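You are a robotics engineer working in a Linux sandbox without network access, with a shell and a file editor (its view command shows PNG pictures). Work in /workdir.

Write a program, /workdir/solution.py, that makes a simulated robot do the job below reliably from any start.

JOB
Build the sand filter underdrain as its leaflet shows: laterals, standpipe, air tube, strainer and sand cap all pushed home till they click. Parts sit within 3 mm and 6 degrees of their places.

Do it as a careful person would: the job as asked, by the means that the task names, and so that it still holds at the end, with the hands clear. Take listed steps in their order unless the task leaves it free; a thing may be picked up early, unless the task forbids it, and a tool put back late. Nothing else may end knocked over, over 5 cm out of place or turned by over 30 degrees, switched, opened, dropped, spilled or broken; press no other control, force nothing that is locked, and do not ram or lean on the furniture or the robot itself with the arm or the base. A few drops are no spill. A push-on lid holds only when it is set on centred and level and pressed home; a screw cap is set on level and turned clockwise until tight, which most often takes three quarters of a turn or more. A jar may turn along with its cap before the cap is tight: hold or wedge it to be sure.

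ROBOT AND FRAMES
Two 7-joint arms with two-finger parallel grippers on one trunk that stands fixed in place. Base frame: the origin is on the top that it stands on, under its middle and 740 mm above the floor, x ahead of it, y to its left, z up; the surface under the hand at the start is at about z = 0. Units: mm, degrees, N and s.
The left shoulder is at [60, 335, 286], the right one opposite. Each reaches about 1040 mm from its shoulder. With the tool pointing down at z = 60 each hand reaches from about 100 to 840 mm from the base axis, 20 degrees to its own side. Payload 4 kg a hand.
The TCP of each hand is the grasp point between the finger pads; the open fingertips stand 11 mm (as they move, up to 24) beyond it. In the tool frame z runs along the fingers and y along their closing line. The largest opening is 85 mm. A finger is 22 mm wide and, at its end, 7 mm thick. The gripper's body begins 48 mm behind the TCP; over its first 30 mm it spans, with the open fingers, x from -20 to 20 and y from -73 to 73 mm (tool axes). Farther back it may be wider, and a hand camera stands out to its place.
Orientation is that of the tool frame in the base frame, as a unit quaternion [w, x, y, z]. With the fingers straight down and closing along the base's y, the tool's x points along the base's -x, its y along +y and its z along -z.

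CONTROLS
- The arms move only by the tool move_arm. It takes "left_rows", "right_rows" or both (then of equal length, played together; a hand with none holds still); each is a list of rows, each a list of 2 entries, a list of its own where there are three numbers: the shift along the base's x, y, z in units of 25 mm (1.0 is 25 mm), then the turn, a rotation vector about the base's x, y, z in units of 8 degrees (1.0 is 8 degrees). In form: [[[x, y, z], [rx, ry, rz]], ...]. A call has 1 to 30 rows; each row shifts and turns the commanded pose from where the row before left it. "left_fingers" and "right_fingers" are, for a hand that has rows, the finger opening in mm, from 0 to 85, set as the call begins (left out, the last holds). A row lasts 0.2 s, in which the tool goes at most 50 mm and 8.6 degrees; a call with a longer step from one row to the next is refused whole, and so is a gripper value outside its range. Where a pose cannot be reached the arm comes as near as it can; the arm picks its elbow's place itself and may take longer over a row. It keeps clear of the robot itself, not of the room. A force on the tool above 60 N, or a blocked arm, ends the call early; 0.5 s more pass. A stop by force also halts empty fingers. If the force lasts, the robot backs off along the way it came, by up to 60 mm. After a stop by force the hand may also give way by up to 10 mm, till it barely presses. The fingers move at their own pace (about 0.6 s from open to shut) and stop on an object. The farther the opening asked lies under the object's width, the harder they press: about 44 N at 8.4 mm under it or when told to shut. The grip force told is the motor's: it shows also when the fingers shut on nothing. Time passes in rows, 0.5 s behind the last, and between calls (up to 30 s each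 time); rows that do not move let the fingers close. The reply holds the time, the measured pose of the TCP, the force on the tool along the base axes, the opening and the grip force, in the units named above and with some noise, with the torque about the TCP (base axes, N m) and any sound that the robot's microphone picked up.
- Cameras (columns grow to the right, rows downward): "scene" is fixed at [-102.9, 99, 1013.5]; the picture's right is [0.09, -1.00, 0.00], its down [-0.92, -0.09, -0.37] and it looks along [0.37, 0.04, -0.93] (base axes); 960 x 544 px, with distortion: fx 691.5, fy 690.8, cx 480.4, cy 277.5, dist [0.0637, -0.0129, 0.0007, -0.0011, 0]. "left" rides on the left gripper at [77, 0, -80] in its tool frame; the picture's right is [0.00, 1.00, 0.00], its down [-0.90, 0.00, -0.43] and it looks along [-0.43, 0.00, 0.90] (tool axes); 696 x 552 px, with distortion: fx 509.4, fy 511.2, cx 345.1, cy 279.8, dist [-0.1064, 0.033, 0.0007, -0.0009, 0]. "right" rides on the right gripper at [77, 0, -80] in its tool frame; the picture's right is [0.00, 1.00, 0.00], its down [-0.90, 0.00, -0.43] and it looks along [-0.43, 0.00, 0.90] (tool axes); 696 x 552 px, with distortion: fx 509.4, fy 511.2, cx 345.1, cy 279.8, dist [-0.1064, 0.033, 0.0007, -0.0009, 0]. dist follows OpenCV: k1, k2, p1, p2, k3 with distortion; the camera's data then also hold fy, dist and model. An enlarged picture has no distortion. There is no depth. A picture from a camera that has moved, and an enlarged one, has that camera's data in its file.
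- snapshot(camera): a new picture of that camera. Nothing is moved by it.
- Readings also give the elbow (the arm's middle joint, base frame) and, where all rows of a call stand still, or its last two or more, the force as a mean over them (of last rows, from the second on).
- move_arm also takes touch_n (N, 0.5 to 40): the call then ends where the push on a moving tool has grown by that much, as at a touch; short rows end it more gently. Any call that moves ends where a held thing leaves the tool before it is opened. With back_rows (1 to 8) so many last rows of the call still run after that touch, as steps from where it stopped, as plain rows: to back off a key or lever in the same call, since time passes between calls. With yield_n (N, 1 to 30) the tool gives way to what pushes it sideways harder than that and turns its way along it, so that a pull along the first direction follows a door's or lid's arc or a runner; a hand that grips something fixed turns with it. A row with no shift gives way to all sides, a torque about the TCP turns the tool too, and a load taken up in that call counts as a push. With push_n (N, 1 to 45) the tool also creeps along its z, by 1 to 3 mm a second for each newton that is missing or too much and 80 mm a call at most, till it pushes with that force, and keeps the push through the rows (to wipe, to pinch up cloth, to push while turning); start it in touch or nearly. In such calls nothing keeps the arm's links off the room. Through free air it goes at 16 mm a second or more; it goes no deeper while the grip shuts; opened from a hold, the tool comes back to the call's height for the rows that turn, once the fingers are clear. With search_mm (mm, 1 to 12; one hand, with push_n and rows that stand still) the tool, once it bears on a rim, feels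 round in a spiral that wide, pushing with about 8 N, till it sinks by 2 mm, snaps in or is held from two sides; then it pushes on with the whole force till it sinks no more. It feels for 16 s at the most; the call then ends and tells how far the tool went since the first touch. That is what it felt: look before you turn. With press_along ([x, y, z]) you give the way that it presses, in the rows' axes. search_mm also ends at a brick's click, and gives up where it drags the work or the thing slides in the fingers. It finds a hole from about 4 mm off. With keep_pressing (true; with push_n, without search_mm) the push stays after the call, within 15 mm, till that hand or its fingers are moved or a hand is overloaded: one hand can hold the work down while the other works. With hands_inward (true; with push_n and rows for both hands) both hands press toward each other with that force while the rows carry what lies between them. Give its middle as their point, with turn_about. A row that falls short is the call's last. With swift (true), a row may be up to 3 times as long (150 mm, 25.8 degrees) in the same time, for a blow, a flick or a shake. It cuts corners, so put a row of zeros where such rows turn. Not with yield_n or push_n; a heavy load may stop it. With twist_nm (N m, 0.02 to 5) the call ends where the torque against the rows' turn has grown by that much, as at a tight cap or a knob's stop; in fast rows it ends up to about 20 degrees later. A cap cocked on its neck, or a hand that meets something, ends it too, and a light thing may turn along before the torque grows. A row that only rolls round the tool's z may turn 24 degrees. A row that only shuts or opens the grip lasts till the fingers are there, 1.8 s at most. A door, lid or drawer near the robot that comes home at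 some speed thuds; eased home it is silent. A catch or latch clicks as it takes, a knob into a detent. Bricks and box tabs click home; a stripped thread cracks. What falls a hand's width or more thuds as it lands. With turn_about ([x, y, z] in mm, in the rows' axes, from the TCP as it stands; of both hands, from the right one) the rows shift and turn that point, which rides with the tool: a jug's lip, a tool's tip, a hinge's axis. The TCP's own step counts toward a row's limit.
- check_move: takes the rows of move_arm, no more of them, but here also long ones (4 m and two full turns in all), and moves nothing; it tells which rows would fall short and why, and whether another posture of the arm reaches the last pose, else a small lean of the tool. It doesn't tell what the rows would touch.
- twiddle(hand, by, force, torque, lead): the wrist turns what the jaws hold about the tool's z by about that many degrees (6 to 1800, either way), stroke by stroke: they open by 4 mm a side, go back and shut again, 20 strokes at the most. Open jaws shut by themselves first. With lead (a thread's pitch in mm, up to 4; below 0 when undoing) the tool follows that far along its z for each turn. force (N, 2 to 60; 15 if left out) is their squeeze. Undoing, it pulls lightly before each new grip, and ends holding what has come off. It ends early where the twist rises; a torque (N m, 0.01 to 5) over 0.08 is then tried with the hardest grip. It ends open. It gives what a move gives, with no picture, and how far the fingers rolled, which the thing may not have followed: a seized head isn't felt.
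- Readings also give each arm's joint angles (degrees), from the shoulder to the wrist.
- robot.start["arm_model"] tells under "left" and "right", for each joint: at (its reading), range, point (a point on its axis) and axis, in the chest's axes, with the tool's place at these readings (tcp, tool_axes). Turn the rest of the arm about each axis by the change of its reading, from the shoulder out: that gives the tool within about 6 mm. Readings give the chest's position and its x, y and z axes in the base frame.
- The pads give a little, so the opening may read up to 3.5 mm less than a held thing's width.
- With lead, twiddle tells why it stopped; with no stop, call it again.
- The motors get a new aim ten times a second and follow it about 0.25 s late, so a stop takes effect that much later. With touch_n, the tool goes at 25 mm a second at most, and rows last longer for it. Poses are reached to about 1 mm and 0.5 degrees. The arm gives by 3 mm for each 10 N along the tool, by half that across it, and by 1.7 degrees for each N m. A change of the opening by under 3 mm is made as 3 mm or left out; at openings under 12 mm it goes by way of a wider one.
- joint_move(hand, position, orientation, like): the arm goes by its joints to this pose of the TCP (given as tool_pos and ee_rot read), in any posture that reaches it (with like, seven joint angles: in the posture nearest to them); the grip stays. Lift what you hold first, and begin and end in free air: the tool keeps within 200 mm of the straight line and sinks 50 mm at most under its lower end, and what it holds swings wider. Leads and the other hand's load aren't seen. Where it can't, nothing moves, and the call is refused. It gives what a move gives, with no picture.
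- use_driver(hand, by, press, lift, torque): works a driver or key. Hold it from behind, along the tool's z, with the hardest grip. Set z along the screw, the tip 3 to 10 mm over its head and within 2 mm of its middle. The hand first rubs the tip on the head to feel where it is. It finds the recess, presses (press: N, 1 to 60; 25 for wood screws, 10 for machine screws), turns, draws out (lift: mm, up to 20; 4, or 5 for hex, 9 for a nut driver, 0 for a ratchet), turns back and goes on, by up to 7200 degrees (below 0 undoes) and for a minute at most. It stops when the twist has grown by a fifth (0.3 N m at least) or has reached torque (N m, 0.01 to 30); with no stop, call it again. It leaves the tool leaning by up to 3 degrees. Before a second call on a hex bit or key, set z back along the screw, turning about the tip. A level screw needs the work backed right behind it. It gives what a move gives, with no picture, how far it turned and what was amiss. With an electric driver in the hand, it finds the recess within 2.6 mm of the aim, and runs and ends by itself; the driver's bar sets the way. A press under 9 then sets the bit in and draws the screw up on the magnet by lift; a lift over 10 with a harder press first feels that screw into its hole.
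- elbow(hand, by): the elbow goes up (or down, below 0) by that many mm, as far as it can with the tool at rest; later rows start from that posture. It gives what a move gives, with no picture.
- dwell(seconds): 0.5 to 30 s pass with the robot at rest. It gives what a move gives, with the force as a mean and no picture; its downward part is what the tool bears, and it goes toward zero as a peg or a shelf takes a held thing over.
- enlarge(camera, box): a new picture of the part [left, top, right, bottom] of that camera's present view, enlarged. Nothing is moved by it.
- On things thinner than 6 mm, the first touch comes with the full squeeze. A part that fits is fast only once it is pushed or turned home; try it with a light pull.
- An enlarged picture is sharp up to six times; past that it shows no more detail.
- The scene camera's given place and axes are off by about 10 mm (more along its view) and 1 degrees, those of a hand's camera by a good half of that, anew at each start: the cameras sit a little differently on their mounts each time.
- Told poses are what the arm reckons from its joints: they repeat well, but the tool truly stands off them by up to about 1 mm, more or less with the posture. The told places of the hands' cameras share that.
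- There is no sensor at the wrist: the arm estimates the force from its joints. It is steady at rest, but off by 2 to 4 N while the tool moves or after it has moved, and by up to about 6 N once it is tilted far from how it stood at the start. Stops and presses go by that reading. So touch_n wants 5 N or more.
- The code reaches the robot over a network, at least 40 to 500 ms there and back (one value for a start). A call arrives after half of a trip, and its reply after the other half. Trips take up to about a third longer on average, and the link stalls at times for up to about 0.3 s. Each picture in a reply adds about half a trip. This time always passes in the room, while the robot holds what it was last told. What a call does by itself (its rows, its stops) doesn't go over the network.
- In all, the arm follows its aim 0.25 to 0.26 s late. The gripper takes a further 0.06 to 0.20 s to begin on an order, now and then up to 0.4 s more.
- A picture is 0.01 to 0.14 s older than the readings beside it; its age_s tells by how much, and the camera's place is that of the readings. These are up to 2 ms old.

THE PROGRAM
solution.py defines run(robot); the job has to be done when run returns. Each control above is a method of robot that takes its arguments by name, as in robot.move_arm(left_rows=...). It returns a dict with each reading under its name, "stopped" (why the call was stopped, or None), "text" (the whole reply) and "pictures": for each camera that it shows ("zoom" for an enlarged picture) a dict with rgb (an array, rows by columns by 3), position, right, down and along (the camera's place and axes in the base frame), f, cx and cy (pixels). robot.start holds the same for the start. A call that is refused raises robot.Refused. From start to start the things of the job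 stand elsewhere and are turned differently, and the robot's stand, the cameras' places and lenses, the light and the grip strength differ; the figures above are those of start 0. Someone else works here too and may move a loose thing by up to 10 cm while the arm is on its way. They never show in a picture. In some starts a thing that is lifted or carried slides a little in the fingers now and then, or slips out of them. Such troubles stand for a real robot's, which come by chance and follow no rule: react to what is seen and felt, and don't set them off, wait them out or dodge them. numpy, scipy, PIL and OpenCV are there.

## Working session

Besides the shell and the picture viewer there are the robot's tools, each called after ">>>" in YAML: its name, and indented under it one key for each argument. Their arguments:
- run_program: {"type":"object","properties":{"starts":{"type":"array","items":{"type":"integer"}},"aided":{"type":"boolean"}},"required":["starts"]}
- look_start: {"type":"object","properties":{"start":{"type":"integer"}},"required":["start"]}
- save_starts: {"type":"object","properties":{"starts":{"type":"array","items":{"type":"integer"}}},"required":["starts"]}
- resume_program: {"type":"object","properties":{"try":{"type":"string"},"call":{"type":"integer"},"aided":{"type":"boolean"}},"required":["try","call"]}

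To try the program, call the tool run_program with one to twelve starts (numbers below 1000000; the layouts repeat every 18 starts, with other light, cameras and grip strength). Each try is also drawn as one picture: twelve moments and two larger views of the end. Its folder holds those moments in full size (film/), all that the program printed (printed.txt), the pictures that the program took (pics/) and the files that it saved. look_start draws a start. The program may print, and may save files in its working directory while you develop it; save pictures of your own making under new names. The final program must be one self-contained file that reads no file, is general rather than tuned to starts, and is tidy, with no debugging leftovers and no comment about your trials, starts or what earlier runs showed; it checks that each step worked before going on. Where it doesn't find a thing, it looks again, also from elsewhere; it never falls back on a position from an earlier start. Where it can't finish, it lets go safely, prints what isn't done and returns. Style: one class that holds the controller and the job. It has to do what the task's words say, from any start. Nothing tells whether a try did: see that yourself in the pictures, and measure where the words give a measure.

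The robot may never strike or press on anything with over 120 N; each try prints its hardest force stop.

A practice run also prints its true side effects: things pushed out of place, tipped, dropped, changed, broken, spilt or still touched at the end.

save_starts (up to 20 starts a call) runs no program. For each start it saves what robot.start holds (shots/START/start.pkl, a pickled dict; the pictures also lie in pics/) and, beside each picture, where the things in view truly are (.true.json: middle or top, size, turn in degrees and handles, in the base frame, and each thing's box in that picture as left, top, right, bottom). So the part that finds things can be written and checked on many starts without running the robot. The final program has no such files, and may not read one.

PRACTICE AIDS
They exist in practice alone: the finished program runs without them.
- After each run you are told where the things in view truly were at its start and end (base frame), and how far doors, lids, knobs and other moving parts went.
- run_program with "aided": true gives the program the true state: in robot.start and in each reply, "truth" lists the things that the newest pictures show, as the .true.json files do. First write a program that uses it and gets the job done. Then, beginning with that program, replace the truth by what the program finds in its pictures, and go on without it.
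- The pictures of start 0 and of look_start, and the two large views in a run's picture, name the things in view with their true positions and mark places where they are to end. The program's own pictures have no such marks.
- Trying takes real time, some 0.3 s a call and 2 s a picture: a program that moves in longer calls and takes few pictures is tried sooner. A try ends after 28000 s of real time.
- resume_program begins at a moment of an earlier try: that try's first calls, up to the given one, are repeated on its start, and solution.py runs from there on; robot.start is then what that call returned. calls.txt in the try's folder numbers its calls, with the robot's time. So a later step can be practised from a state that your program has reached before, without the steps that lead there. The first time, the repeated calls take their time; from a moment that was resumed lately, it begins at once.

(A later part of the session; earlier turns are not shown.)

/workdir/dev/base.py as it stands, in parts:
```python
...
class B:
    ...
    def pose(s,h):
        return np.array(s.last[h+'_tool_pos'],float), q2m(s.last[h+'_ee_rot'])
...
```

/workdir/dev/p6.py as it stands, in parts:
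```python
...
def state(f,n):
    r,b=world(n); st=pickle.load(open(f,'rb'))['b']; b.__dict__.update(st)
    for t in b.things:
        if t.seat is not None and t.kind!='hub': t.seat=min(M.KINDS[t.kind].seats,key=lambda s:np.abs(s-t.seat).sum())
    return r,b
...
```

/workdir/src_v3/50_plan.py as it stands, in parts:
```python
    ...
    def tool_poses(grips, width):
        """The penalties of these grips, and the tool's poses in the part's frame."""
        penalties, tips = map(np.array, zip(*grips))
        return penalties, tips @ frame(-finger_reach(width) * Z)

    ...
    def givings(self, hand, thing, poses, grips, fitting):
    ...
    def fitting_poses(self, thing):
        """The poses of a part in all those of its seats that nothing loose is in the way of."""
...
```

```bash
cd /workdir; cat dev/harness.py; cat dev/wrap.py dev/build.sh dev/res.sh dev/p6.py dev/p8.py dev/summ.py
```

```text
"""practice wrapper: logging, overlays, state dumps"""
import sys,os,time,pickle,traceback,json
sys.path.insert(0,'/workdir/dev')
import numpy as np, cv2
np.set_printoptions(precision=1,suppress=True,linewidth=200)
class Proxy:
    def __init__(s,robot,log): s.r=robot; s.n=0; s.start=robot.start; s.Refused=robot.Refused; s.log=log; s.truth={}; s.t=0; s.last=None
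    def __getattr__(s,name):
        f=getattr(s.r,name)
        def call(**k):
            s.n+=1
            try: rep=f(**k)
            except s.r.Refused as e: s.log(f'  REFUSED {name} {e}'); raise
            s.t=rep.get('time_s',s.t); s.last=rep
            if rep.get('stopped'): s.log('  STOP',name,rep['stopped'].split(';')[0][:130],'at',np.array(rep[(k.get('hand') or ('left' if 'left_rows' in k else 'right'))+'_tool_pos']))
            if rep.get('heard') and rep['heard']!='snap': s.log('  HEARD',rep['heard'])
            for key in rep:
                if 'reach' in key or 'short' in key: s.log('  NOTE',key,str(rep[key])[:120])
            if rep.get('truth') and 'pictures' in rep and rep['pictures']: s.truth=rep['truth']
            return rep
        return call
NAMES={'brace':'tube brace','basket':'diffuser basket','strainer':'air strainer','cap':'sand cap','lateral':'slotted lateral','standpipe':'grey standpipe','air tube':'air tube','hub':'underdrain hub'}
def go(robot,M,resume=None,setup=None,body=None):
    out=open('log.txt','w')
    def log(*a): print(f'{P.n:4d} {P.t:6.1f}',*a,file=out,flush=True)
    P=Proxy(robot,log); B=M.Builder
    M.print=lambda *a:isinstance(a[-1],ValueError) and log('BUG',traceback.format_exc())
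    if resume:
        st=pickle.load(open(resume,'rb')); b=B.__new__(B); b.__dict__.update(st['b']); b.robot=P; P.n=st['n']
        for t in b.things:
            if t.seat is not None and t.kind!='hub': t.seat=min(M.KINDS[t.kind].seats,key=lambda s:np.abs(s-t.seat).sum())
        b.command('dwell',seconds=0.5)
        for h,a in b.arms.items(): a.trail=getattr(a,'trail',[b.joints(h)])
        b.room=M.STAND+[(b.board.pose@l,z) for l,z in M.SURROUNDINGS]
    else: b=B(P)
    os.makedirs('dbg',exist_ok=True); fits=[]
    def short(v):
        if isinstance(v,np.ndarray): return str(v[:3,3]) if v.shape==(4,4) else str(v) if v.size<8 else '..'
        if isinstance(v,M.Record): return getattr(v,'kind',None) or (f'{v.hand} cost {v.cost:.0f} lean {np.degrees(np.arcsin(np.clip(-v.grip[2,2],-1,1))):.0f} q{v.posture.round().astype(int)}' if hasattr(v,'cost') and np.ndim(v.grip)==2 else 'R')
        if isinstance(v,(float,np.floating)): return f'{v:.1f}'
        return str(v)[:30]
    def wrap(name,after=None,before=True):
        f=getattr(b,name)
        def g(*a,**k):
            if before: log(name,*map(short,a))
            r=f(*a,**k)
            if after: after(r,*a)
            return r
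        setattr(b,name,g)
    def true(kind,pose):
        c=M.moved(pose,np.array([[-11.5*(kind=='brace'),0,M.KINDS[kind].length/2]]))[0]
        ts=[t for t in P.truth or [] if t['name']==NAMES[kind] and 'centre' in t]
        if not ts: return ''
        t=min(ts,key=lambda t:M.norm(t['centre']-c)); return f"err {c-t['centre']} tilt {np.degrees(np.arccos(np.clip(pose[2,2],-1,1))):.1f}/{t.get('tilt')}"
    def overlay(tag):
        if not fits: return
        v=fits[-1].view; img=np.ascontiguousarray(v.rgb[:,:,::-1].astype(np.uint8))
        for f in fits:
            if f.view is not v: continue
            for p,k in zip(b.project(v,M.moved(f.pose,f.points)),f.weights/max(f.weights.max(),1e-9)): cv2.circle(img,tuple(np.rint(p*16).astype(int)),14,(0,255,0) if k>0.3 else (0,0,255),-1,cv2.LINE_AA,4)
        cv2.putText(img,f'{P.n} {tag}',(5,20),0,0.6,(0,255,255),2); cv2.imwrite(f'dbg/{P.n:04d}_{tag}.jpg',img); fits.clear()
    wrap('fit',lambda r,*a:r and fits.append(r),False)
    def settled(r,view,thing,*a):
        fits.clear()
        if r: fits.append(r); log('  settle',thing.kind,f'{r.share:.2f} {r.shown:.2f}',r.pose[:3,3],r.pose[:3,2].round(2),true(thing.kind,r.pose) if thing.kind in NAMES else ''); overlay('settle_'+thing.kind.replace(' ',''))
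    wrap('settle',settled,False)
    wrap('snapshot',lambda r,*a:fits.clear(),False)
    wrap('track',lambda r,v:(log('  track',' '.join(f'{f.share:.2f}' for f in fits),'hub',b.hub.pose is not None and b.hub.pose[:3,3],'lost',[t.kind for t in b.things if t.pose is None]),overlay('track')),False)
    views=[]
    mg=b.measure_grip
    def measure_grip(hand,view):
        th=b.arms[hand].load; g0=th.grip.copy(); fits.clear()
        pickle.dump(dict(view=M.Record(**{**vars(view),'rgb':view.rgb.astype(np.uint8)}),tool=b.tool(hand),hand=hand,things=b.things,arms=b.arms,truth=P.truth,now={k:v for k,v in b.now.items() if k not in('pictures','truth')}),open(f'dbg/{P.n:04d}.pkl','wb'))
        try: mg(hand,view)
        finally:
            d=M.between(g0,th.grip); log('  grip',[round(float(f.share),2) for f in fits],'d',d,true(th.kind,b.tool(hand)@th.grip))
            if sys.exc_info()[0]: overlay('gripfail')
    b.measure_grip=measure_grip
    ms=b.measure_seat
    def measure_seat(th,view):
        p0=b.hub.pose.copy(); k=len(fits); ms(th,view); z=M.frame(M.KINDS[th].seats[0][2,3]*M.Z)
        log('  seat',[round(float(f.share),2) for f in fits[k:]],'d',M.between(p0@z,b.hub.pose@z),true('hub',b.hub.pose)); overlay('align')
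    b.measure_seat=measure_seat
    dr=b.drive; rows=b.rows
    def drive(hand,home,axis,depth,limit):
        tr=[]; f0=b.force(hand); load=b.arms[hand].load; tip=load.grip[:,3] if load else np.array([0,0,0,1.]); last=[0]
        def rows2(h,r,**k):
            x=rows(h,r,**k); d=(b.tool(h)-home)[:3]@tip; F=b.force(h)-f0; side=M.norm(d-axis*(d@axis))
            if F@axis>3.5 or last[0]>3.5 or abs(d@axis-depth)<2.6: tr.append(f'{d@axis:.1f}/{F@axis:.0f}({side:.1f},{M.norm(F-axis*(F@axis)):.0f})')
            last[0]=F@axis; return x
        b.rows=rows2
        try: r=dr(hand,home,axis,depth,limit)
        finally: b.rows=rows
        log('  drive',load.kind if load else 'PRESS',f'{np.degrees(np.arctan2(axis[1],axis[0]))%360:.0f}' if axis[2]<.5 else 'v',hand,'CLICK' if b.clicked else 'silent',f'end {r[0]:.1f}/{r[1]:.0f} str {b.strength(hand,b.joints(hand)[None],axis[None])[0]:.0f} :',' '.join(tr)); return r
    b.drive=drive
    for n in ('get_bearings','fit_part','park','grasp','insert','put_down','press','search_seats'): wrap(n)
    wrap('grasp',lambda r,t,w:log('  lifted w',b.now[w.hand+'_width']),False)
    rec=b.recover
    def recover():
        log('recover')
        try: rec()
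        except M.Trouble as e: log('TROUBLE in recover',e); raise
    b.recover=recover
    wrap('hold_hub',lambda r,h,*a:log('  holding F',b.force(h),'at',b.tool(h)[:3,3],b.tool(h)[:3,2],'planned',a[0].tool[:3,3]),False)
    wrap('calibrate',lambda r,h,fs:log('  calib',h,r[:3,3],[round(float(f.share),2) for f in fs],true('hub',r)),False)
    mv=open('moves.txt','w'); st_=b.stride
    def stride(hand,posture,*a):
        try: return st_(hand,posture,*a)
        finally: print(P.n,f'{P.t:.1f}',hand,'want',posture.round().astype(int),'got',b.joints(hand).round().astype(int),b.tool(hand)[:3,3].round().astype(int),b.tool(hand)[:3,2],file=mv,flush=True)
    b.stride=stride
    nm=b.next_move; plain=[k for k in b.__dict__ if not callable(b.__dict__[k]) and k!='robot']
    def next_move():
        pickle.dump(dict(n=P.n,b={k:b.__dict__[k] for k in plain if k!='now'}),open(f'dbg/state_{P.n:04d}.pkl','wb')); log('==== next_move')
        try: return nm()
        except M.Trouble as e: log('TROUBLE',e); raise
    b.next_move=next_move; b.log=log; b.P=P
    if resume: b.get_bearings=lambda h:None
    if setup: setup(b)
    t0=time.process_time()
    try: (body or B.build)(b)
    except Exception: log(traceback.format_exc()); print('CRASH',traceback.format_exc()[-150:])
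    log('END cpu',round(time.process_time()-t0),'undone',[t.kind for t in b.parts if not t.home]); print('END t',P.t)
import sys,os
sys.path.insert(0,'/workdir/dev')
import main as M, harness
M.print=lambda *a:None
def run(robot):
    harness.go(robot,M)
#!/bin/bash
cd /workdir; cat src/[0-9]*.py > dev/main.py; python3 -c "import sys; sys.path.insert(0,'dev'); import main" && wc -l dev/main.py
#!/bin/bash
# res.sh run call [moves]
cat > /workdir/solution.py <<X
import sys,os
sys.path.insert(0,'/workdir/dev')
import main as M, harness
M.print=lambda *a:None
def body(b):
    if not ${3:-0}: return M.Builder.build(b)
    for _ in range(${3:-0}): b.attempt(b.next_move)
def run(robot):
    harness.go(robot,M,resume='/workdir/runs/$1/dbg/state_$(printf %04d $2).pkl',body=body)
X
from world import *
import sys
def state(f,n):
    r,b=world(n); st=pickle.load(open(f,'rb'))['b']; b.__dict__.update(st)
    for t in b.things:
        if t.seat is not None and t.kind!='hub': t.seat=min(M.KINDS[t.kind].seats,key=lambda s:np.abs(s-t.seat).sum())
    return r,b
def why(b,th,grips,play=14):
    sh=KINDS[th.kind]; pen,G=b.tool_poses(grips,sh.width); starts=b.same_poses(th.kind,th.pose); balls=hand_balls(sh.width,play); S=b.solids(th)
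    for g in G:
        T=starts@g; T=T[(np.abs(T[:,2,1])<.75)&(T[:,2,2]<.1)]
        if not len(T): continue
        P=np.stack([T@frame(-70*Z),T@frame(-30*Z),T,frame(50*Z)@T],1)
        gaps=distance(S,moved(P,balls[:,:3]),balls[:,3]+20)-balls[:,3]; m=gaps.min((1,2)); k=m.argmax(); st,bl=np.unravel_index(gaps[k].argmin(),gaps[k].shape)
        j=np.argmin([distance([s],moved(P[k,st],balls[bl,:3][None]),100)[0] for s in S])
        o=f'best {m[k]:5.1f} n{(m>.5).sum()} stage{st} ball{balls[bl].round()} s{j}'
        for h in OTHER:
            i,q=b.postures(h,T[m>.5]) if (m>.5).any() else ([],[])
            o+=f' {h[0]}{len(q)}:'+(f'{b.gaps(h,q,balls[balls[:,3]>20],S,b.rest_posture(OTHER[h])).min(1).max():4.0f}' if len(q) else '    ')
            o+=f'/{len(b.stations(h,P,balls,S,b.rest_posture(OTHER[h]))[0])}'
        print(T[k,:3,2].round(1),T[k,:3,0].round(1),o)
if __name__=='__main__':
    r,b=state('../runs/020_start4/dbg/state_0148.pkl',4); th=b.things[-1]; print(th.pose); sh=KINDS['cap']
    why(b,th,[*sh.grips,*sh.turning_grips])
    r,b=state('../runs/020_start5/dbg/state_0072.pkl',5); th=b.things[-4]; print(th.pose); sh=KINDS['brace']
    why(b,th,[*sh.grips,*sh.turning_grips])
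from p6 import *
r,b=state('../runs/022_start122/dbg/state_0973.pkl',14)
for h in OTHER: b.arms[h].trail=[b.joints(h)]
b.put(b.board,b.board.pose); b.room=STAND+[(b.board.pose@l,s) for l,s in SURROUNDINGS]
th=b.things[-3]; print(th.kind,th.pose[:3,3],b.hub.pose[:3,3])
starts,goals=b.same_poses(th.kind,th.pose),b.fitting_poses(th)
opts=[b.carries(h,th,starts,goals,True) for h in OTHER]
for o in opts: print(o.hand,len(o.cost),np.sort(o.cost)[:5])
way=b.choose(opts); print(way.hand,way.posture,way.cost)
b.take_turn(way,67); b.slide(way.hand,way.pose@way.grip); b.set_fingers(way.hand,53)
b.arms[way.hand].load,th.grip,th.pose=th,inv(way.grip),None; b.slide(way.hand,frame(50*Z)@b.tool(way.hand))
print(b.joints(way.hand),b.tool(way.hand))
g=b.gaps(way.hand,b.joints(way.hand)[None],b.carried_balls(way.hand),b.solids())[0]; print(np.sort(g)[:8],np.argsort(g)[:8],len(g))
w2=b.choose([b.givings(way.hand,th,goals,way.grip[None],True)]); print(w2.posture,w2.cost)
g=b.gaps(way.hand,w2.posture[None],b.carried_balls(way.hand),b.solids())[0]; print(np.sort(g)[:8],np.argsort(g)[:8])
for k in range(4):
  for goal in (w2.posture,b.rest_posture(way.hand)):
    t=time.time()
    try: print(len(b.route(way.hand,goal)),time.time()-t)
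    except Trouble as e: print(e,time.time()-t)
import sys,re,glob
for d in sorted(glob.glob(f'/workdir/runs/{sys.argv[1]}_start*'),key=lambda d:int(d.split('start')[-1])):
    out=[]
    for l in open(d+'/log.txt'):
        w=l.split()
        if len(w)<3: continue
        if w[2]=='drive':
            m=re.search(r'drive (.*) (\S+) (left|right) (CLICK|silent) end (\S+)/(\S+) str (\d+)',l); pk=max([0]+[int(x) for x in re.findall(r'/(\d+)\(',l)])
            out.append(f"{m[1][:3]}{m[2] if m[2]!='v' else ''}{'!' if m[4]=='CLICK' else '?'+m[5]+'/'}{pk}")
        elif w[2]=='park': out.append('P:'+w[3][:5])
        elif w[2]=='TROUBLE': out.append(f'\n   [{w[0]} '+' '.join(w[3:]).split(';')[0][:100]+']')
        elif w[2] in('END',): out.append('\n   '+' '.join(w[:]))
        elif 'Error' in w[0]: out.append('\n   '+l.strip()[:150])
    print(d.split('/')[-1],' '.join(out))
```

```bash
cd /workdir; ls runs/029_start231 | head; wc -l runs/029_start231/log.txt; grep -n -E "park|fit_part|Setback|Trouble|press " runs/029_start231/log.txt | cut -c1-200 | head -60
```

```text
calls.txt
dbg
film
film.png
log.txt
moves.txt
pics
printed.txt
solution.py
648 runs/029_start231/log.txt
24:  61   93.8 park brace
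32:  87  168.7 fit_part lateral
50: 158  277.6 fit_part lateral
70: 219  382.0 park strainer
78: 253  457.7 fit_part lateral
90: 295  519.4 press lateral
97: 339  591.0 fit_part lateral
112: 409  698.8 fit_part lateral
126: 474  809.8 fit_part lateral
140: 544  930.0 fit_part lateral
141: 544  930.0 park lateral
150: 572  981.1 fit_part lateral
151: 572  981.1 park lateral
160: 598 1025.0 fit_part lateral
161: 598 1025.0 park lateral
170: 624 1067.3 fit_part lateral
171: 624 1067.3 park lateral
180: 650 1110.4 fit_part lateral
181: 650 1110.4 park lateral
190: 676 1154.4 fit_part lateral
191: 676 1154.4 park lateral
201: 695 1186.7 fit_part lateral
202: 695 1186.7 park lateral
211: 721 1229.6 fit_part lateral
212: 721 1229.6 park lateral
221: 747 1272.6 fit_part lateral
222: 747 1272.6 park lateral
231: 773 1314.3 fit_part lateral
232: 773 1314.3 park lateral
240: 788 1339.7 fit_part lateral
241: 788 1339.7 park lateral
250: 814 1384.0 fit_part lateral
251: 814 1384.0 park lateral
260: 840 1425.6 fit_part lateral
261: 840 1425.6 park lateral
270: 866 1467.2 fit_part lateral
271: 866 1467.2 park lateral
280: 892 1509.6 fit_part lateral
281: 892 1509.6 park lateral
290: 918 1552.6 fit_part lateral
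291: 918 1552.6 park lateral
300: 943 1594.1 fit_part lateral
301: 943 1594.1 park lateral
310: 969 1635.1 fit_part lateral
311: 969 1635.1 park lateral
320: 995 1675.1 fit_part lateral
321: 995 1675.1 park lateral
331:1022 1716.0 fit_part lateral
332:1022 1716.0 park lateral
341:1048 1757.7 fit_part lateral
342:1048 1757.7 park lateral
351:1073 1797.6 fit_part lateral
352:1073 1797.6 park lateral
361:1099 1839.5 fit_part lateral
362:1099 1839.5 park lateral
371:1125 1881.6 fit_part lateral
372:1125 1881.6 park lateral
381:1151 1922.9 fit_part lateral
382:1151 1922.9 park lateral
391:1177 1963.7 fit_part lateral
```

```bash
cd /workdir; sed -n 1,160p runs/029_start231/log.txt | cut -c1-260
```

```text
   0    0.0 get_bearings left
   7   17.9   settle board 0.55 0.90 [336.2  67.2   9.7] [-0. -0.  1.] 
   7   17.9   settle hub 0.56 1.00 [317.2  63.2   0.1] [ 0. -0.  1.] err [-2.7  3.1 -8.9] tilt 0.2/0
  10   23.3   settle board 0.84 0.69 [337.2  63.5  10.2] [-0. -0.  1.] 
  22   43.9   calib left [321.   60.9   8.9] [0.81, 0.76, 0.77, 0.77] err [ 1.   0.8 -0.2] tilt 0.1/0
  22   43.9   calib left [321.   60.9   8.9] [0.81, 0.76, 0.77, 0.76] err [ 1.   0.8 -0.1] tilt 0.1/0
  22   43.9 get_bearings right
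  45   86.2   calib right [319.6  59.8   8.8] [0.81, 0.79, 0.79, 0.79] err [-0.5 -0.3 -0.2] tilt 0.1/0
  45   86.2   calib right [319.6  59.8   8.8] [0.82, 0.79, 0.79, 0.79] err [-0.5 -0.3 -0.2] tilt 0.2/0
  45   86.2 ==== next_move
  49   93.8   track 0.54 0.58 0.54 0.45 0.56 0.54 0.54 0.81 hub [319.3  60.1   9. ] lost ['lateral', 'lateral', 'lateral', 'lateral', 'lateral', 'lateral', 'standpipe', 'air tube', 'brace', 'basket', 'strainer', 'cap']
  50   93.8   settle lateral 0.66 1.00 [211.1 240.3  26.6] [0. 1. 0.] err [-0.7  0.3  0.1] tilt 89.6/90
  51   93.8   settle lateral 0.66 1.00 [263.3 240.2  26.5] [0. 1. 0.] err [-0.6  0.2  0. ] tilt 89.6/90
  52   93.8   settle lateral 0.72 0.97 [419.6 239.9  26.7] [0. 1. 0.] err [-0.4 -0.1  0.1] tilt 89.6/90
  53   93.8   settle lateral 0.66 1.00 [315.4 240.1  26.6] [0. 1. 0.] err [-0.6  0.1  0.1] tilt 89.6/90
  54   93.8   settle lateral 0.71 1.00 [367.5 240.   26.6] [0. 1. 0.] err [-0.5 -0.   0. ] tilt 89.6/90
  55   93.8   settle lateral 0.74 0.97 [471.5 239.7  26.8] [-0.  1.  0.] err [-0.5 -0.3  0.2] tilt 89.7/90
  56   93.8   settle standpipe 0.74 0.97 [ 198.8 -222.1   31.1] [ 1. -0. -0.] err [-1.2 -0.2 -0.1] tilt 90.1/90
  57   93.8   settle air tube 0.94 1.00 [ 487.5 -232.7   26.6] [0. 1. 0.] err [-1.4 -0.7 -0.1] tilt 89.9/90
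  58   93.8   settle brace 0.85 1.00 [421.  -30.5   8.7] [ 0. -0.  1.] err [-1.4 -1.1 -0.3] tilt 0.2/0
  59   93.8   settle basket 0.70 0.88 [ 434.3 -112.7    9.4] [-0.  0.  1.] err [-0.9 -1.1  0.4] tilt 1.6/0
  60   93.8   settle strainer 0.91 1.00 [230.2 -63.1  17.1] [-0.1  1.   0. ] err [-1.1 -0.2  0.1] tilt 89.9/90
  61   93.8   settle cap 0.88 1.00 [ 211.7 -103.4    8.7] [-0.  0.  1.] err [-1.3 -0.4 -0.3] tilt 0.0/0
  61   93.8 park brace
  61   93.8 grasp brace right cost 67 lean 75 q[42 46  0 78  3 70 11]
  67  130.8   settle brace 0.80 0.97 [421.2 -30.6   8.8] [0. 0. 1.] err [-1.1 -1.2 -0.3] tilt 0.3/0
  73  140.5   lifted w 40.8
  73  140.5 put_down right .. ..
  78  148.6   grip [0.78, 0.79] d [ 1.8 -0.1 -0.7  0.2 -0.3  0.8] err [ 0.2 -0.6  0.2] tilt 0.2/0
  82  156.3 ==== next_move
  87  168.7   track 0.93 0.82 0.71 0.65 0.69 0.67 0.71 0.76 0.80 0.97 0.79 0.76 0.67 0.95 hub [319.3  60.2   9. ] lost []
  87  168.7 fit_part lateral
  87  168.7 grasp lateral left cost 109 lean 45 q[-65  44 -29 124 -19  47 144]
  99  194.4   settle lateral 0.70 0.99 [317.3 240.5  27.5] [-0.  1.  0.] err [1.1 0.5 0.6] tilt 89.9/90
 105  204.0   lifted w 24.8
 116  223.2   holding F [-6.7 -8.9 40. ] at [319.1  61.4 102.6] [ 0.  0. -1.] planned [319.3  60.2 103. ]
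 116  223.2 insert left [ 0. 30. 30.]
 118  224.4   grip [0.63, 0.63] d [ 1.4  0.   0.2 -0.  -0.3  0. ] err [0.8 0.1 0.7] tilt 89.6/90
 118  224.4   seat [0.79] d [ 2.   0.1 -0.6  0.1 -0.   0.2] err [ 1.3  0.3 -0.6] tilt 0.1/0
 123  230.9   grip [0.61, 0.61] d [-0.4 -0.3  0.3  0.1 -0.3 -0.1] err [ 1.  -0.3  0.1] tilt 89.4/90
 123  230.9   seat [0.83] d [ 0.3  0.1  0.1 -0.2 -0.1  0. ] err [ 1.6  0.4 -0.4] tilt 0.1/0
 141  251.8   drive lateral 90 left CLICK end 0.1/31 str 61 : 14.8/1(0.4,1) 12.0/0(0.3,1) 1.8/4(0.4,1) 1.7/10(0.5,3) 1.6/15(0.5,5) 1.6/22(0.5,5) 1.4/26(0.5,8) 0.1/31(0.8,9) 0.1/0(0.9,1)
 144  256.5   STOP move_arm stopped in row 2 (right hand): the held thing left the tool at [318.7  62.  102.8]
 145  258.6 ==== next_move
 155  277.6   settle lateral 0.64 1.00 [262.6 241.5  26.4] [-0.  1.  0.] err [-2.7  1.5  0. ] tilt 89.4/90
 156  277.6   settle lateral 0.64 0.97 [418.7 241.8  26.6] [-0.  1.  0.] err [-2.7  1.8 -0. ] tilt 89.7/90
 157  277.6   settle lateral 0.64 1.00 [366.7 241.7  26.5] [-0.  1.  0.] err [-2.6  1.7 -0. ] tilt 89.6/90
 158  277.6   settle lateral 0.68 0.97 [470.4 241.9  26.9] [-0.  1.  0.] err [-2.9  1.9  0.1] tilt 89.8/90
 158  277.6   track 0.70 0.96 0.84 0.73 0.73 0.94 hub [320.   61.7   9. ] lost []
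 158  277.6 fit_part lateral
 158  277.6 grasp lateral left cost 198 lean 55 q[ -26   60   54  130  -44   85 -145]
 166  293.9   settle lateral 0.69 0.99 [214.1 240.8  27.3] [-0.  1.  0.] err [1.  0.8 0.6] tilt 89.7/90
 172  303.4   lifted w 24.3
 186  330.4   holding F [-10.3   5.   11.2] at [310.9  67.5  94.5] [-0.  0. -1.] planned [320.   61.7 103. ]
 186  330.4 insert left [-26. -15.  30.]
 188  331.6   grip [0.53, 0.54] d [ 1.7  0.9  2.3  0.1  0.  -0.1] err [2.  1.2 0.2] tilt 89.8/90
 188  331.6   seat [0.61] d [ 2.3 -0.9  0.3 -0.1  0.2  2.6] err [0.3 0.8 0.3] tilt 0.2/0
 189  334.4   STOP move_arm stopped in row 8 (right hand): the held thing left the tool at [215.7 -10.4  58.9]
 189  334.4 TROUBLE the left hand was stopped in row 8 (right hand): the held thing left the tool; the commanded pose is now the measured one
 189  334.4 recover
 197  350.2 put_down left .. ..
 205  363.3   grip [0.33, 0.36] d [0. 0. 0. 0. 0. 0.] err [-0.3 -1.   8. ] tilt 89.8/92
 207  367.6   STOP move_arm stopped in row 3 (left hand): the force on the tool changed by as much as was asked at [213.3 316.9  48.6]
 209  370.9 ==== next_move
 216  382.0   settle lateral 0.61 0.56 [210.9 243.   26.6] [-0.  1.  0.] err [-2.2  1.   0.3] tilt 89.4/90
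 217  382.0   settle lateral 0.63 1.00 [263.2 241.6  26.4] [-0.  1.  0.] err [-2.   1.6  0. ] tilt 89.4/90
 218  382.0   settle lateral 0.64 0.97 [419.3 241.8  26.6] [-0.  1.  0.] err [-2.   1.8 -0. ] tilt 89.7/90
 219  382.0   settle lateral 0.65 1.00 [367.3 241.7  26.5] [-0.  1.  0.] err [-2.   1.7 -0. ] tilt 89.6/90
 219  382.0   track 0.62 0.60 0.96 0.82 0.73 0.71 0.94 hub [320.   61.1   9. ] lost []
 219  382.0 park strainer
 219  382.0 grasp strainer right cost 12 lean 45 q[  88   58   24   78    0   88 -151]
 232  415.0   settle strainer 0.93 1.00 [233.1 -62.1  17.5] [-0.1  1.   0. ] err [-1.2 -0.2  0.6] tilt 89.7/90
 238  424.6   lifted w 15.7
 238  424.6 put_down right .. ..
 244  439.7   grip [0.93, 0.94] d [ 1.2 -1.1  0.1  0.2 -0.1 -0.2] err [-1.6 -0.   0.3] tilt 0.5/1
 248  447.0 ==== next_move
 253  457.7   track 0.90 0.71 0.69 0.63 0.69 0.72 0.73 0.79 0.97 0.78 0.76 0.76 0.96 hub [320.   59.7   9. ] lost []
 253  457.7 fit_part lateral
 253  457.7 grasp lateral right cost 192 lean -15 q[  74   45    0   80   -6   41 -160]
 259  468.4   settle lateral 0.68 1.00 [212.9 241.4  26.6] [0. 1. 0.] err [ 0.  -0.6 -0. ] tilt 89.7/90
 265  477.9   lifted w 24.3
 267  485.5 insert right [-26.  15.  30.]
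 269  486.7   grip [0.64, 0.64] d [ 0.2  0.5  3.6  0.  -1.2  0.1] err [-0.9 -0.5 -0.1] tilt 89.0/89
 269  486.7   seat [] d [0. 0. 0. 0. 0. 0.] err [-1.  -0.3 -0. ] tilt 0.0/0
 274  493.0   grip [0.71, 0.71] d [ 0.   0.1  0.1 -0.  -0.  -0. ] err [ 0.1 -0.7 -0.1] tilt 89.6/90
 274  493.0   seat [0.9] d [ 0.9 -0.8 -0.6 -0.1 -0.2  0.3] err [-0.1 -1.1 -0.6] tilt 0.3/0
 289  510.6   drive lateral 156 right silent end 1.4/11 str 49 : 14.3/1(0.4,1) 11.5/1(0.3,1) 1.6/6(0.5,1) 1.5/8(0.5,3) 1.3/11(0.4,2) 1.5/2(0.4,2)
 291  513.9 ==== next_move
 295  519.4   track 0.92 0.63 0.68 0.74 0.72 0.73 0.79 0.97 0.75 0.77 0.72 0.95 hub [320.7  59.6   9. ] lost []
 295  519.4 press lateral
 308  546.8   holding F [-6.1  6.7 39.5] at [321.3  59.  102.6] [-0. -0. -1.] planned [320.7  59.6 103. ]
 310  548.0   seat [0.84] d [ 0.1 -0.1  0.2  0.  -0.1 -0.1] err [-1.2 -0.5  0.2] tilt 0.1/0
 326  568.1   drive PRESS 157 right CLICK end -1.7/20 str 55 : 2.1/1(0.9,1) 0.5/4(0.7,1) -0.0/6(0.6,1) -0.3/10(0.5,1) -0.5/12(0.2,2) -0.8/15(0.6,1) -1.3/18(0.6,1) -1.7/20(1.9,3) -1.8/2(2.6,1)
 329  572.9   STOP move_arm stopped in row 3 (left hand): the held thing left the tool at [320.9  58.8 102.8]
 330  575.1 ==== next_move
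 339  591.0   track 0.86 0.72 0.69 0.67 0.71 0.69 0.79 0.97 0.79 0.78 0.80 0.95 hub [321.6  59.2   9. ] lost []
 339  591.0 fit_part lateral
 339  591.0 grasp lateral left cost 112 lean 35 q[-33  33   0 125 -25  56 140]
 351  614.4   settle lateral 0.79 0.97 [267.7 240.8  27.3] [-0.  1.  0.] err [1.5 0.8 0.6] tilt 89.7/90
 357  623.8   lifted w 24.8
 368  643.5   holding F [-5.4 -8.4 37.1] at [320.7  62.8 103.8] [-0.1  0.3 -1. ] planned [321.   62.6 104.8]
 368  643.5 insert left [26. 15. 30.]
 370  644.7   grip [0.68, 0.68] d [ 0.3  0.6 -0.   0.  -0.1 -0.1] err [1.1 0.5 1.1] tilt 90.1/90
 370  644.7   seat [0.66] d [ 2.4  0.1  0.2  0.1 -0.   0.4] err [1.1 0.3 0.2] tilt 0.1/0
 375  651.0   grip [0.71, 0.72] d [ 0.1  0.3  0.1  0.  -0.  -0.1] err [0.9 0.4 1.4] tilt 90.2/91
 375  651.0   seat [0.77] d [-0.1  0.2  0.4  0.   0.  -0.1] err [1.  0.5 0.5] tilt 0.1/0
 394  673.1   drive lateral 37 left CLICK end 0.2/24 str 53 : 14.6/1(0.4,1) 12.2/3(0.4,1) 1.6/6(0.4,2) 1.5/10(0.4,1) 1.6/12(0.5,1) 1.4/15(0.4,2) 1.4/18(0.6,2) 1.3/21(0.4,3) 0.3/24(0.3,3) 0.2/5(0.4,2)
 397  678.7 ==== next_move
 408  698.8   settle lateral 0.64 0.97 [420.7 241.8  26.6] [-0.  1.  0.] err [-2.6  1.8 -0.1] tilt 89.7/90
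 409  698.8   settle lateral 0.62 1.00 [368.7 241.7  26.5] [-0.  1.  0.] err [-2.6  1.7 -0.1] tilt 89.6/90
 409  698.8   track 0.61 0.77 0.96 0.82 0.74 0.77 0.91 hub [322.1  60.9   9. ] lost []
 409  698.8 fit_part lateral
 409  698.8 grasp lateral left cost 139 lean 35 q[-32  33   0 122 -38  51 153]
 416  716.0   settle lateral 0.76 1.00 [372.1 240.9  27.1] [-0.  1.  0.] err [0.8 0.9 0.5] tilt 89.7/90
 422  726.1   lifted w 24.3
 436  760.0   holding F [-4.  -8.8 38.9] at [322.8  61.4 102.3] [ 0.  0. -1.] planned [322.1  60.9 103. ]
 436  760.0 insert left [-26. -15.  30.]
 438  761.2   grip [0.75, 0.75] d [ 3.3  0.2 -0.1  0.1  0.5 -0.2] err [1.  0.5 0.6] tilt 90.7/90
 438  761.2   seat [0.76] d [ 2.   0.1  0.1 -0.2 -0.   0.1] err [1.1 1.  0.1] tilt 0.2/0
 443  767.7   grip [0.7, 0.69] d [ 0.2  0.2 -0.  -0.  -0.1  0. ] err [1.7 0.9 0.7] tilt 89.9/90
 443  767.7   seat [0.81] d [ 0.4  0.4  0.3  0.1 -0.  -0.1] err [1.5 1.4 0.4] tilt 0.1/0
 462  789.7   drive lateral 217 left CLICK end -0.3/23 str 48 : 14.9/-1(0.3,2) 12.4/-0(0.6,2) 1.3/6(0.2,2) 1.3/10(0.2,4) 1.2/13(0.4,5) 1.0/17(0.3,5) 0.7/21(0.2,5) -0.2/23(0.2,8) -0.4/1(0.1,3)
 465  794.9 ==== next_move
 474  809.8   settle lateral 0.66 0.97 [421.7 242.8  26.6] [-0.  1.  0.] err [-2.6  1.8 -0.1] tilt 89.7/90
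 474  809.8   track 0.64 0.62 0.96 0.83 0.75 0.73 0.92 hub [323.3  62.    9. ] lost []
 474  809.8 fit_part lateral
 474  809.8 grasp lateral left cost 146 lean 35 q[-28  37   0 113 -38  55 147]
 483  829.4   settle lateral 0.74 1.00 [425.  241.9  27.1] [-0.  1.  0.] err [0.8 0.9 0.3] tilt 89.8/90
 489  838.9   lifted w 24.3
 504  877.3   holding F [-12.7   8.2  26.4] at [314.1  72.8  97.7] [-0.  0. -1.] planned [323.3  62.  103. ]
 504  877.3 insert left [ -0. -30.  30.]
 506  878.5   grip [0.72, 0.72] d [ 2.6  2.   0.1  0.   0.2 -0. ] err [1.1 0.8 1.1] tilt 90.4/90
 506  878.5   seat [0.74] d [ 1.2 -0.7  0.3  0.   0.   0.6] err [0.5 0.3 0.3] tilt 0.0/0
 511  885.0   grip [0.73, 0.73] d [-0.2  0.2 -0.1  0.1 -0.3 -0.2] err [1.  1.2 0.8] tilt 89.5/90
 511  885.0   seat [0.79] d [ 0.2  0.1 -0.1  0.2 -0.  -0.2] err [0.7 0.4 0.3] tilt 0.2/0
 531  908.1   drive lateral 277 left CLICK end -1.3/30 str 48 : 16.2/1(0.3,1) 13.9/-0(0.0,1) 12.0/1(0.0,1) 1.4/5(0.7,4) 1.3/8(0.6,4) 1.2/14(0.5,2) 0.7/16(0.4,3) 0.1/19(0.6,3) 0.1/23(0.5,3) -0.2/28(0.5,2) -1.2/30(0.5,2) -1.1/3(0.5,2)
 534  912.8   STOP move_arm stopped in row 3 (right hand): the held thing left the tool at [320.9  65.3  83.5]
 535  915.2 ==== next_move
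 544  930.0   track 0.90 0.59 0.60 0.61 0.60 0.62 0.60 0.59 0.61 0.73 0.96 0.69 0.80 0.79 0.94 hub [324.2  60.4   9. ] lost []
 544  930.0 fit_part lateral
 544  930.0 park lateral
 544  930.0 grasp lateral left cost 130 lean -15 q[ 16  32   0 106  20  48  59]
 552  949.8   settle lateral 0.62 1.00 [478.  241.9  26.5] [-0.  1.  0.] err [1.8 0.9 0.2] tilt 89.4/90
 557  959.2   lifted w 24.3
 557  959.2 put_down left .. ..
 562  965.8   grip [0.57, 0.57] d [ 1.5 -0.9  3.  -0.1 -2.9 -0.3] err [ 1.1  0.3 -0.6] tilt 87.1/87
 566  973.4 ==== next_move
 572  981.1   settle lateral 0.61 1.00 [ 282.4 -171.2   23.7] [ 0.  1. -0.] err [-0.4  1.8  1.5] tilt 90.2/91
 572  981.1   track 0.75 0.96 0.82 0.76 0.77 0.90 hub [323.5  62.    9. ] lost []
 572  981.1 fit_part lateral
 572  981.1 park lateral
 572  981.1 grasp lateral left cost 98 lean -0 q[63 37  0 94  0 49 28]
 579  996.5   settle lateral 0.57 1.00 [ 284.2 -171.9   22.9] [ 0.  1. -0.] err [1.4 1.1 0.7] tilt 90.1/91
 585 1006.7   lifted w 24.3
 585 1006.7 put_down left .. ..
 588 1009.0   grip [0.55, 0.55] d [ 0.4 -0.7 -0.   0.   0.1 -0.2] err [1.  0.5 0.2] tilt 90.2/91
 592 1016.8 ==== next_move
 598 1025.0   settle lateral 0.62 1.00 [ 283.2 -167.2   24.1] [-0.  1. -0.] err [-0.5  1.8  2.1] tilt 90.0/91
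 598 1025.0   track 0.73 0.97 0.82 0.75 0.77 0.91 hub [323.6  62.4   9. ] lost []
 598 1025.0 fit_part lateral
```

View /workdir/runs/029_start231/film.png

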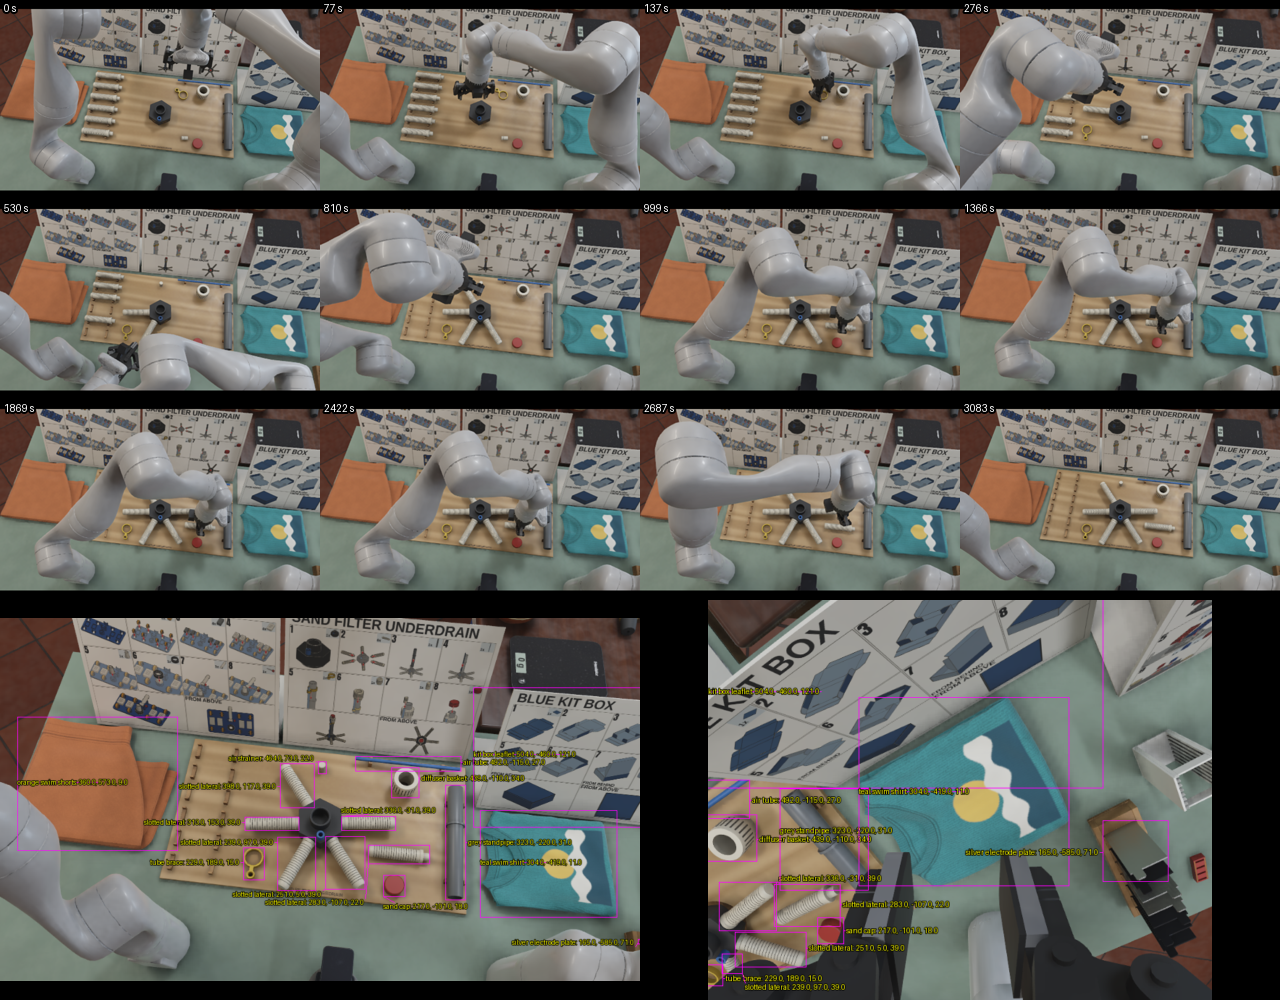

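```bash
cd /workdir; python3 - <<'E'
import re,glob,numpy as np
n=0;bad=0
for f in sorted(glob.glob('runs/029*/log.txt')+glob.glob('runs/022*/log.txt')):
    for l in open(f):
        if 'holding F' in l:
            v=[np.array(x.split(),float) for x in re.findall(r'\[([^\]]*)\]',l)]
            n+=1; d=v[1]-v[3]
            if np.linalg.norm(d[:2])>3 or v[0][2]<30 or abs(d[2])>2.5: bad+=1; print(f.split('/')[1],l.split()[0],'F',v[0],'d',d.round(1),'z',v[2])
print(n,bad)
E
```

```text
022_start112 510 F [-5.6 11.3 29.8] d [-2.8 11.9 -4.9] z [-0.5  0.  -0.9]
022_start113 576 F [-1.6  3.4 28.4] d [ 0.9  8.  -0.9] z [ 0.  0. -1.]
022_start116 336 F [-3.3  9.3 24.7] d [-0.2 10.4 -4.5] z [-0.2  0.  -1. ]
022_start117 540 F [-1.9  5.8 28.9] d [-0.1  8.9 -2.4] z [-0.5  0.  -0.9]
022_start120 415 F [-4.1 13.7 27.7] d [-2.  12.7 -5.9] z [-0.5  0.  -0.9]
022_start122 329 F [-0.9  6.5 36.6] d [-0.3 10.9 -4.2] z [-0.3  0.  -1. ]
022_start122 468 F [-3.  10.  31.4] d [-1.9 10.5 -4.9] z [-0.5  0.  -0.9]
029_start216 402 F [-8.4  2.6 14.1] d [ -4.1   4.2 -12.8] z [ 0.  0. -1.]
029_start217 373 F [-8.   4.4 17.8] d [ -3.8   5.4 -10.4] z [-0.  0. -1.]
029_start218 532 F [ 0.7  6.9 34.6] d [ 3.5 -0.8 -1.4] z [ 0. -0. -1.]
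029_start220 314 F [-4.9 10.2 23.3] d [-4.1 11.8 -5.2] z [-0.  0. -1.]
029_start220 532 F [-5.  12.7 26.6] d [-1.7 12.3 -5.8] z [-0.5  0.  -0.9]
029_start223 228 F [-2.5  8.6 11.6] d [ -1.3   7.7 -11.9] z [ 0.  0. -1.]
029_start224 313 F [-0.4  9.3 28.9] d [ 3.6 10.9 -4.4] z [-0.2  0.1 -1. ]
029_start224 591 F [-0.1  9.6 25.3] d [ 1.9 10.4 -5.5] z [-0.4  0.2 -0.9]
029_start225 488 F [ 1.2  3.3 24.6] d [ -0.1   3.8 -11. ] z [-0.5  0.  -0.9]
029_start230 319 F [ 0.8  7.3 25.9] d [-0.3 10.7 -4.2] z [-0.2  0.  -1. ]
029_start230 457 F [-0.9  0.2 16.9] d [  1.    2.7 -16.9] z [-0.5  0.  -0.9]
029_start231 186 F [-10.3   5.   11.2] d [-9.1  5.8 -8.5] z [-0.  0. -1.]
029_start231 504 F [-12.7   8.2  26.4] d [-9.2 10.8 -5.3] z [-0.  0. -1.]
029_start232 201 F [ 3.2  4.9 27.7] d [ 1.6  8.8 -2.3] z [ 0.5  0.  -0.9]
029_start232 369 F [-3.7  5.3 10.3] d [ -2.2   4.4 -16.9] z [ 0.  0. -1.]
029_start232 510 F [-3.7 15.5 29.3] d [-2.9 12.8 -6. ] z [-0.5  0.  -0.9]
151 23
```

```bash
cd /workdir/dev; cat world.py | head -120; ls ../runs/029_start231/dbg | grep state | head -12
```

```text
from fake import *
import time
NAMES={'tube brace':'brace','diffuser basket':'basket','air strainer':'strainer','sand cap':'cap'}
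FOUND=pickle.load(open('/workdir/dev/found.pkl','rb'))
def world(n):
    r=Fake(n); b=Builder(r); tr=truth(n)
    H=np.array([*[t for t in tr if 'hub' in t['name']][0]['centre'][:2],9.])
    b.put(b.board,frame(H+(20,0,0))); b.put(b.hub,frame(H))
    for i in range(6): b.things[2+i].pose=frame(H+(-108+52*i,180,18),turn(X,-90))
    b.things[8].pose=frame(H+(-120,-282,22),turn(Y,90)); b.things[9].pose=frame(H+(169,-60,18),turn(X,90))
    for th in b.things[10:]:
        t=[t for t in tr if NAMES.get(t['name'])==th.kind]
        t=t[0] if t else dict(centre=H+((-120,-150,6) if th.kind=='brace' else (0,-200,25)),yaw=30,tilt=0)
        L=KINDS[th.kind].length
        th.pose=frame(t['centre'],turn(Z,t['yaw']+(-90 if t['tilt']==90 else 180))@turn(Y,t['tilt'] if t['tilt']==90 else 0))@frame((11.5*(th.kind=='brace'),0,-L/2))
        if 0<t['tilt']<90:
            c=frame(t['centre']); th.pose=c@spin(Y,-t['tilt'])@inv(c)@th.pose
    for h in OTHER: r.setq(h,b.rest_posture(h))
    b.now=r.reply()
    return r,b
state_0045.pkl
state_0082.pkl
state_0145.pkl
state_0209.pkl
state_0248.pkl
state_0291.pkl
state_0330.pkl
state_0397.pkl
state_0465.pkl
state_0535.pkl
state_0566.pkl
state_0592.pkl
```

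```bash
cd /workdir/dev; cat > p9.py <<'E'
from p6 import *
r,b=state('../runs/029_start231/dbg/state_0535.pkl',15)
for t in b.things: print(t.kind,t.seat is not None,None if t.pose is None else (t.pose[:3,3].round(0),t.pose[:3,2].round(1),np.degrees(np.arctan2(t.pose[1,0],t.pose[0,0])).round(1)))
th=[t for t in b.parts if t.kind=='lateral' and t.seat is None][0]
goals=b.fitting_poses(th); print(len(goals))
for play in (14,7):
  b.play=play
  pen,G=b.tool_poses(KINDS['lateral'].grips,25)
  for h in OTHER:
    print(play,h,[len(b.givings(h,th,goals,g[None],True).cost) for g in G])
bs=b.things[-3]; p=bs.pose; bs.pose=None
for h in OTHER:
    print('no basket',h,[len(b.givings(h,th,goals,g[None],True).cost) for g in G])
E
python3 p9.py
```

```text
board False (array([343.,  62.,   9.]), array([0., 0., 1.]), np.float64(0.2))
hub True (array([325.,  62.,   9.]), array([-0., -0.,  1.]), np.float64(7.4))
lateral True (array([297.,  73.,  39.]), array([-0.9,  0.4,  0. ]), np.float64(86.7))
lateral True (array([348.,  80.,  39.]), array([0.8, 0.6, 0. ]), np.float64(86.7))
lateral True (array([329.,  32.,  39.]), array([ 0.1, -1. , -0. ]), np.float64(86.7))
lateral True (array([321.,  91.,  39.]), array([-0.1,  1. ,  0. ]), np.float64(86.7))
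lateral True (array([301.,  43.,  39.]), array([-0.8, -0.6, -0. ]), np.float64(86.7))
lateral False (array([474., 243.,  27.]), array([-0.,  1.,  0.]), np.float64(90.4))
standpipe False (array([ 203., -221.,   31.]), array([ 1.,  0., -0.]), np.float64(-180.0))
air tube False (array([490.,   2.,  27.]), array([ 0., -1., -0.]), np.float64(90.4))
brace False (array([238., 190.,  10.]), array([ 0., -0.,  1.]), np.float64(0.3))
basket False (array([ 437., -109.,    9.]), array([-0.,  0.,  1.]), np.float64(1.1))
strainer False (array([462.,  75.,  10.]), array([-0., -0.,  1.]), np.float64(-60.0))
cap False (array([ 216., -101.,    9.]), array([0., 0., 1.]), np.float64(4.5))
0
14 left [0, 0, 0, 0, 0, 0, 0, 0, 0, 0, 0, 0, 0, 0]
14 right [0, 0, 0, 0, 0, 0, 0, 0, 0, 0, 0, 0, 0, 0]
7 left [0, 0, 0, 0, 0, 0, 0, 0, 0, 0, 0, 0, 0, 0]
7 right [0, 0, 0, 0, 0, 0, 0, 0, 0, 0, 0, 0, 0, 0]
no basket left [0, 0, 0, 0, 0, 0, 0, 0, 0, 0, 0, 0, 0, 0]
no basket right [0, 0, 0, 0, 0, 0, 0, 0, 0, 0, 0, 0, 0, 0]
```

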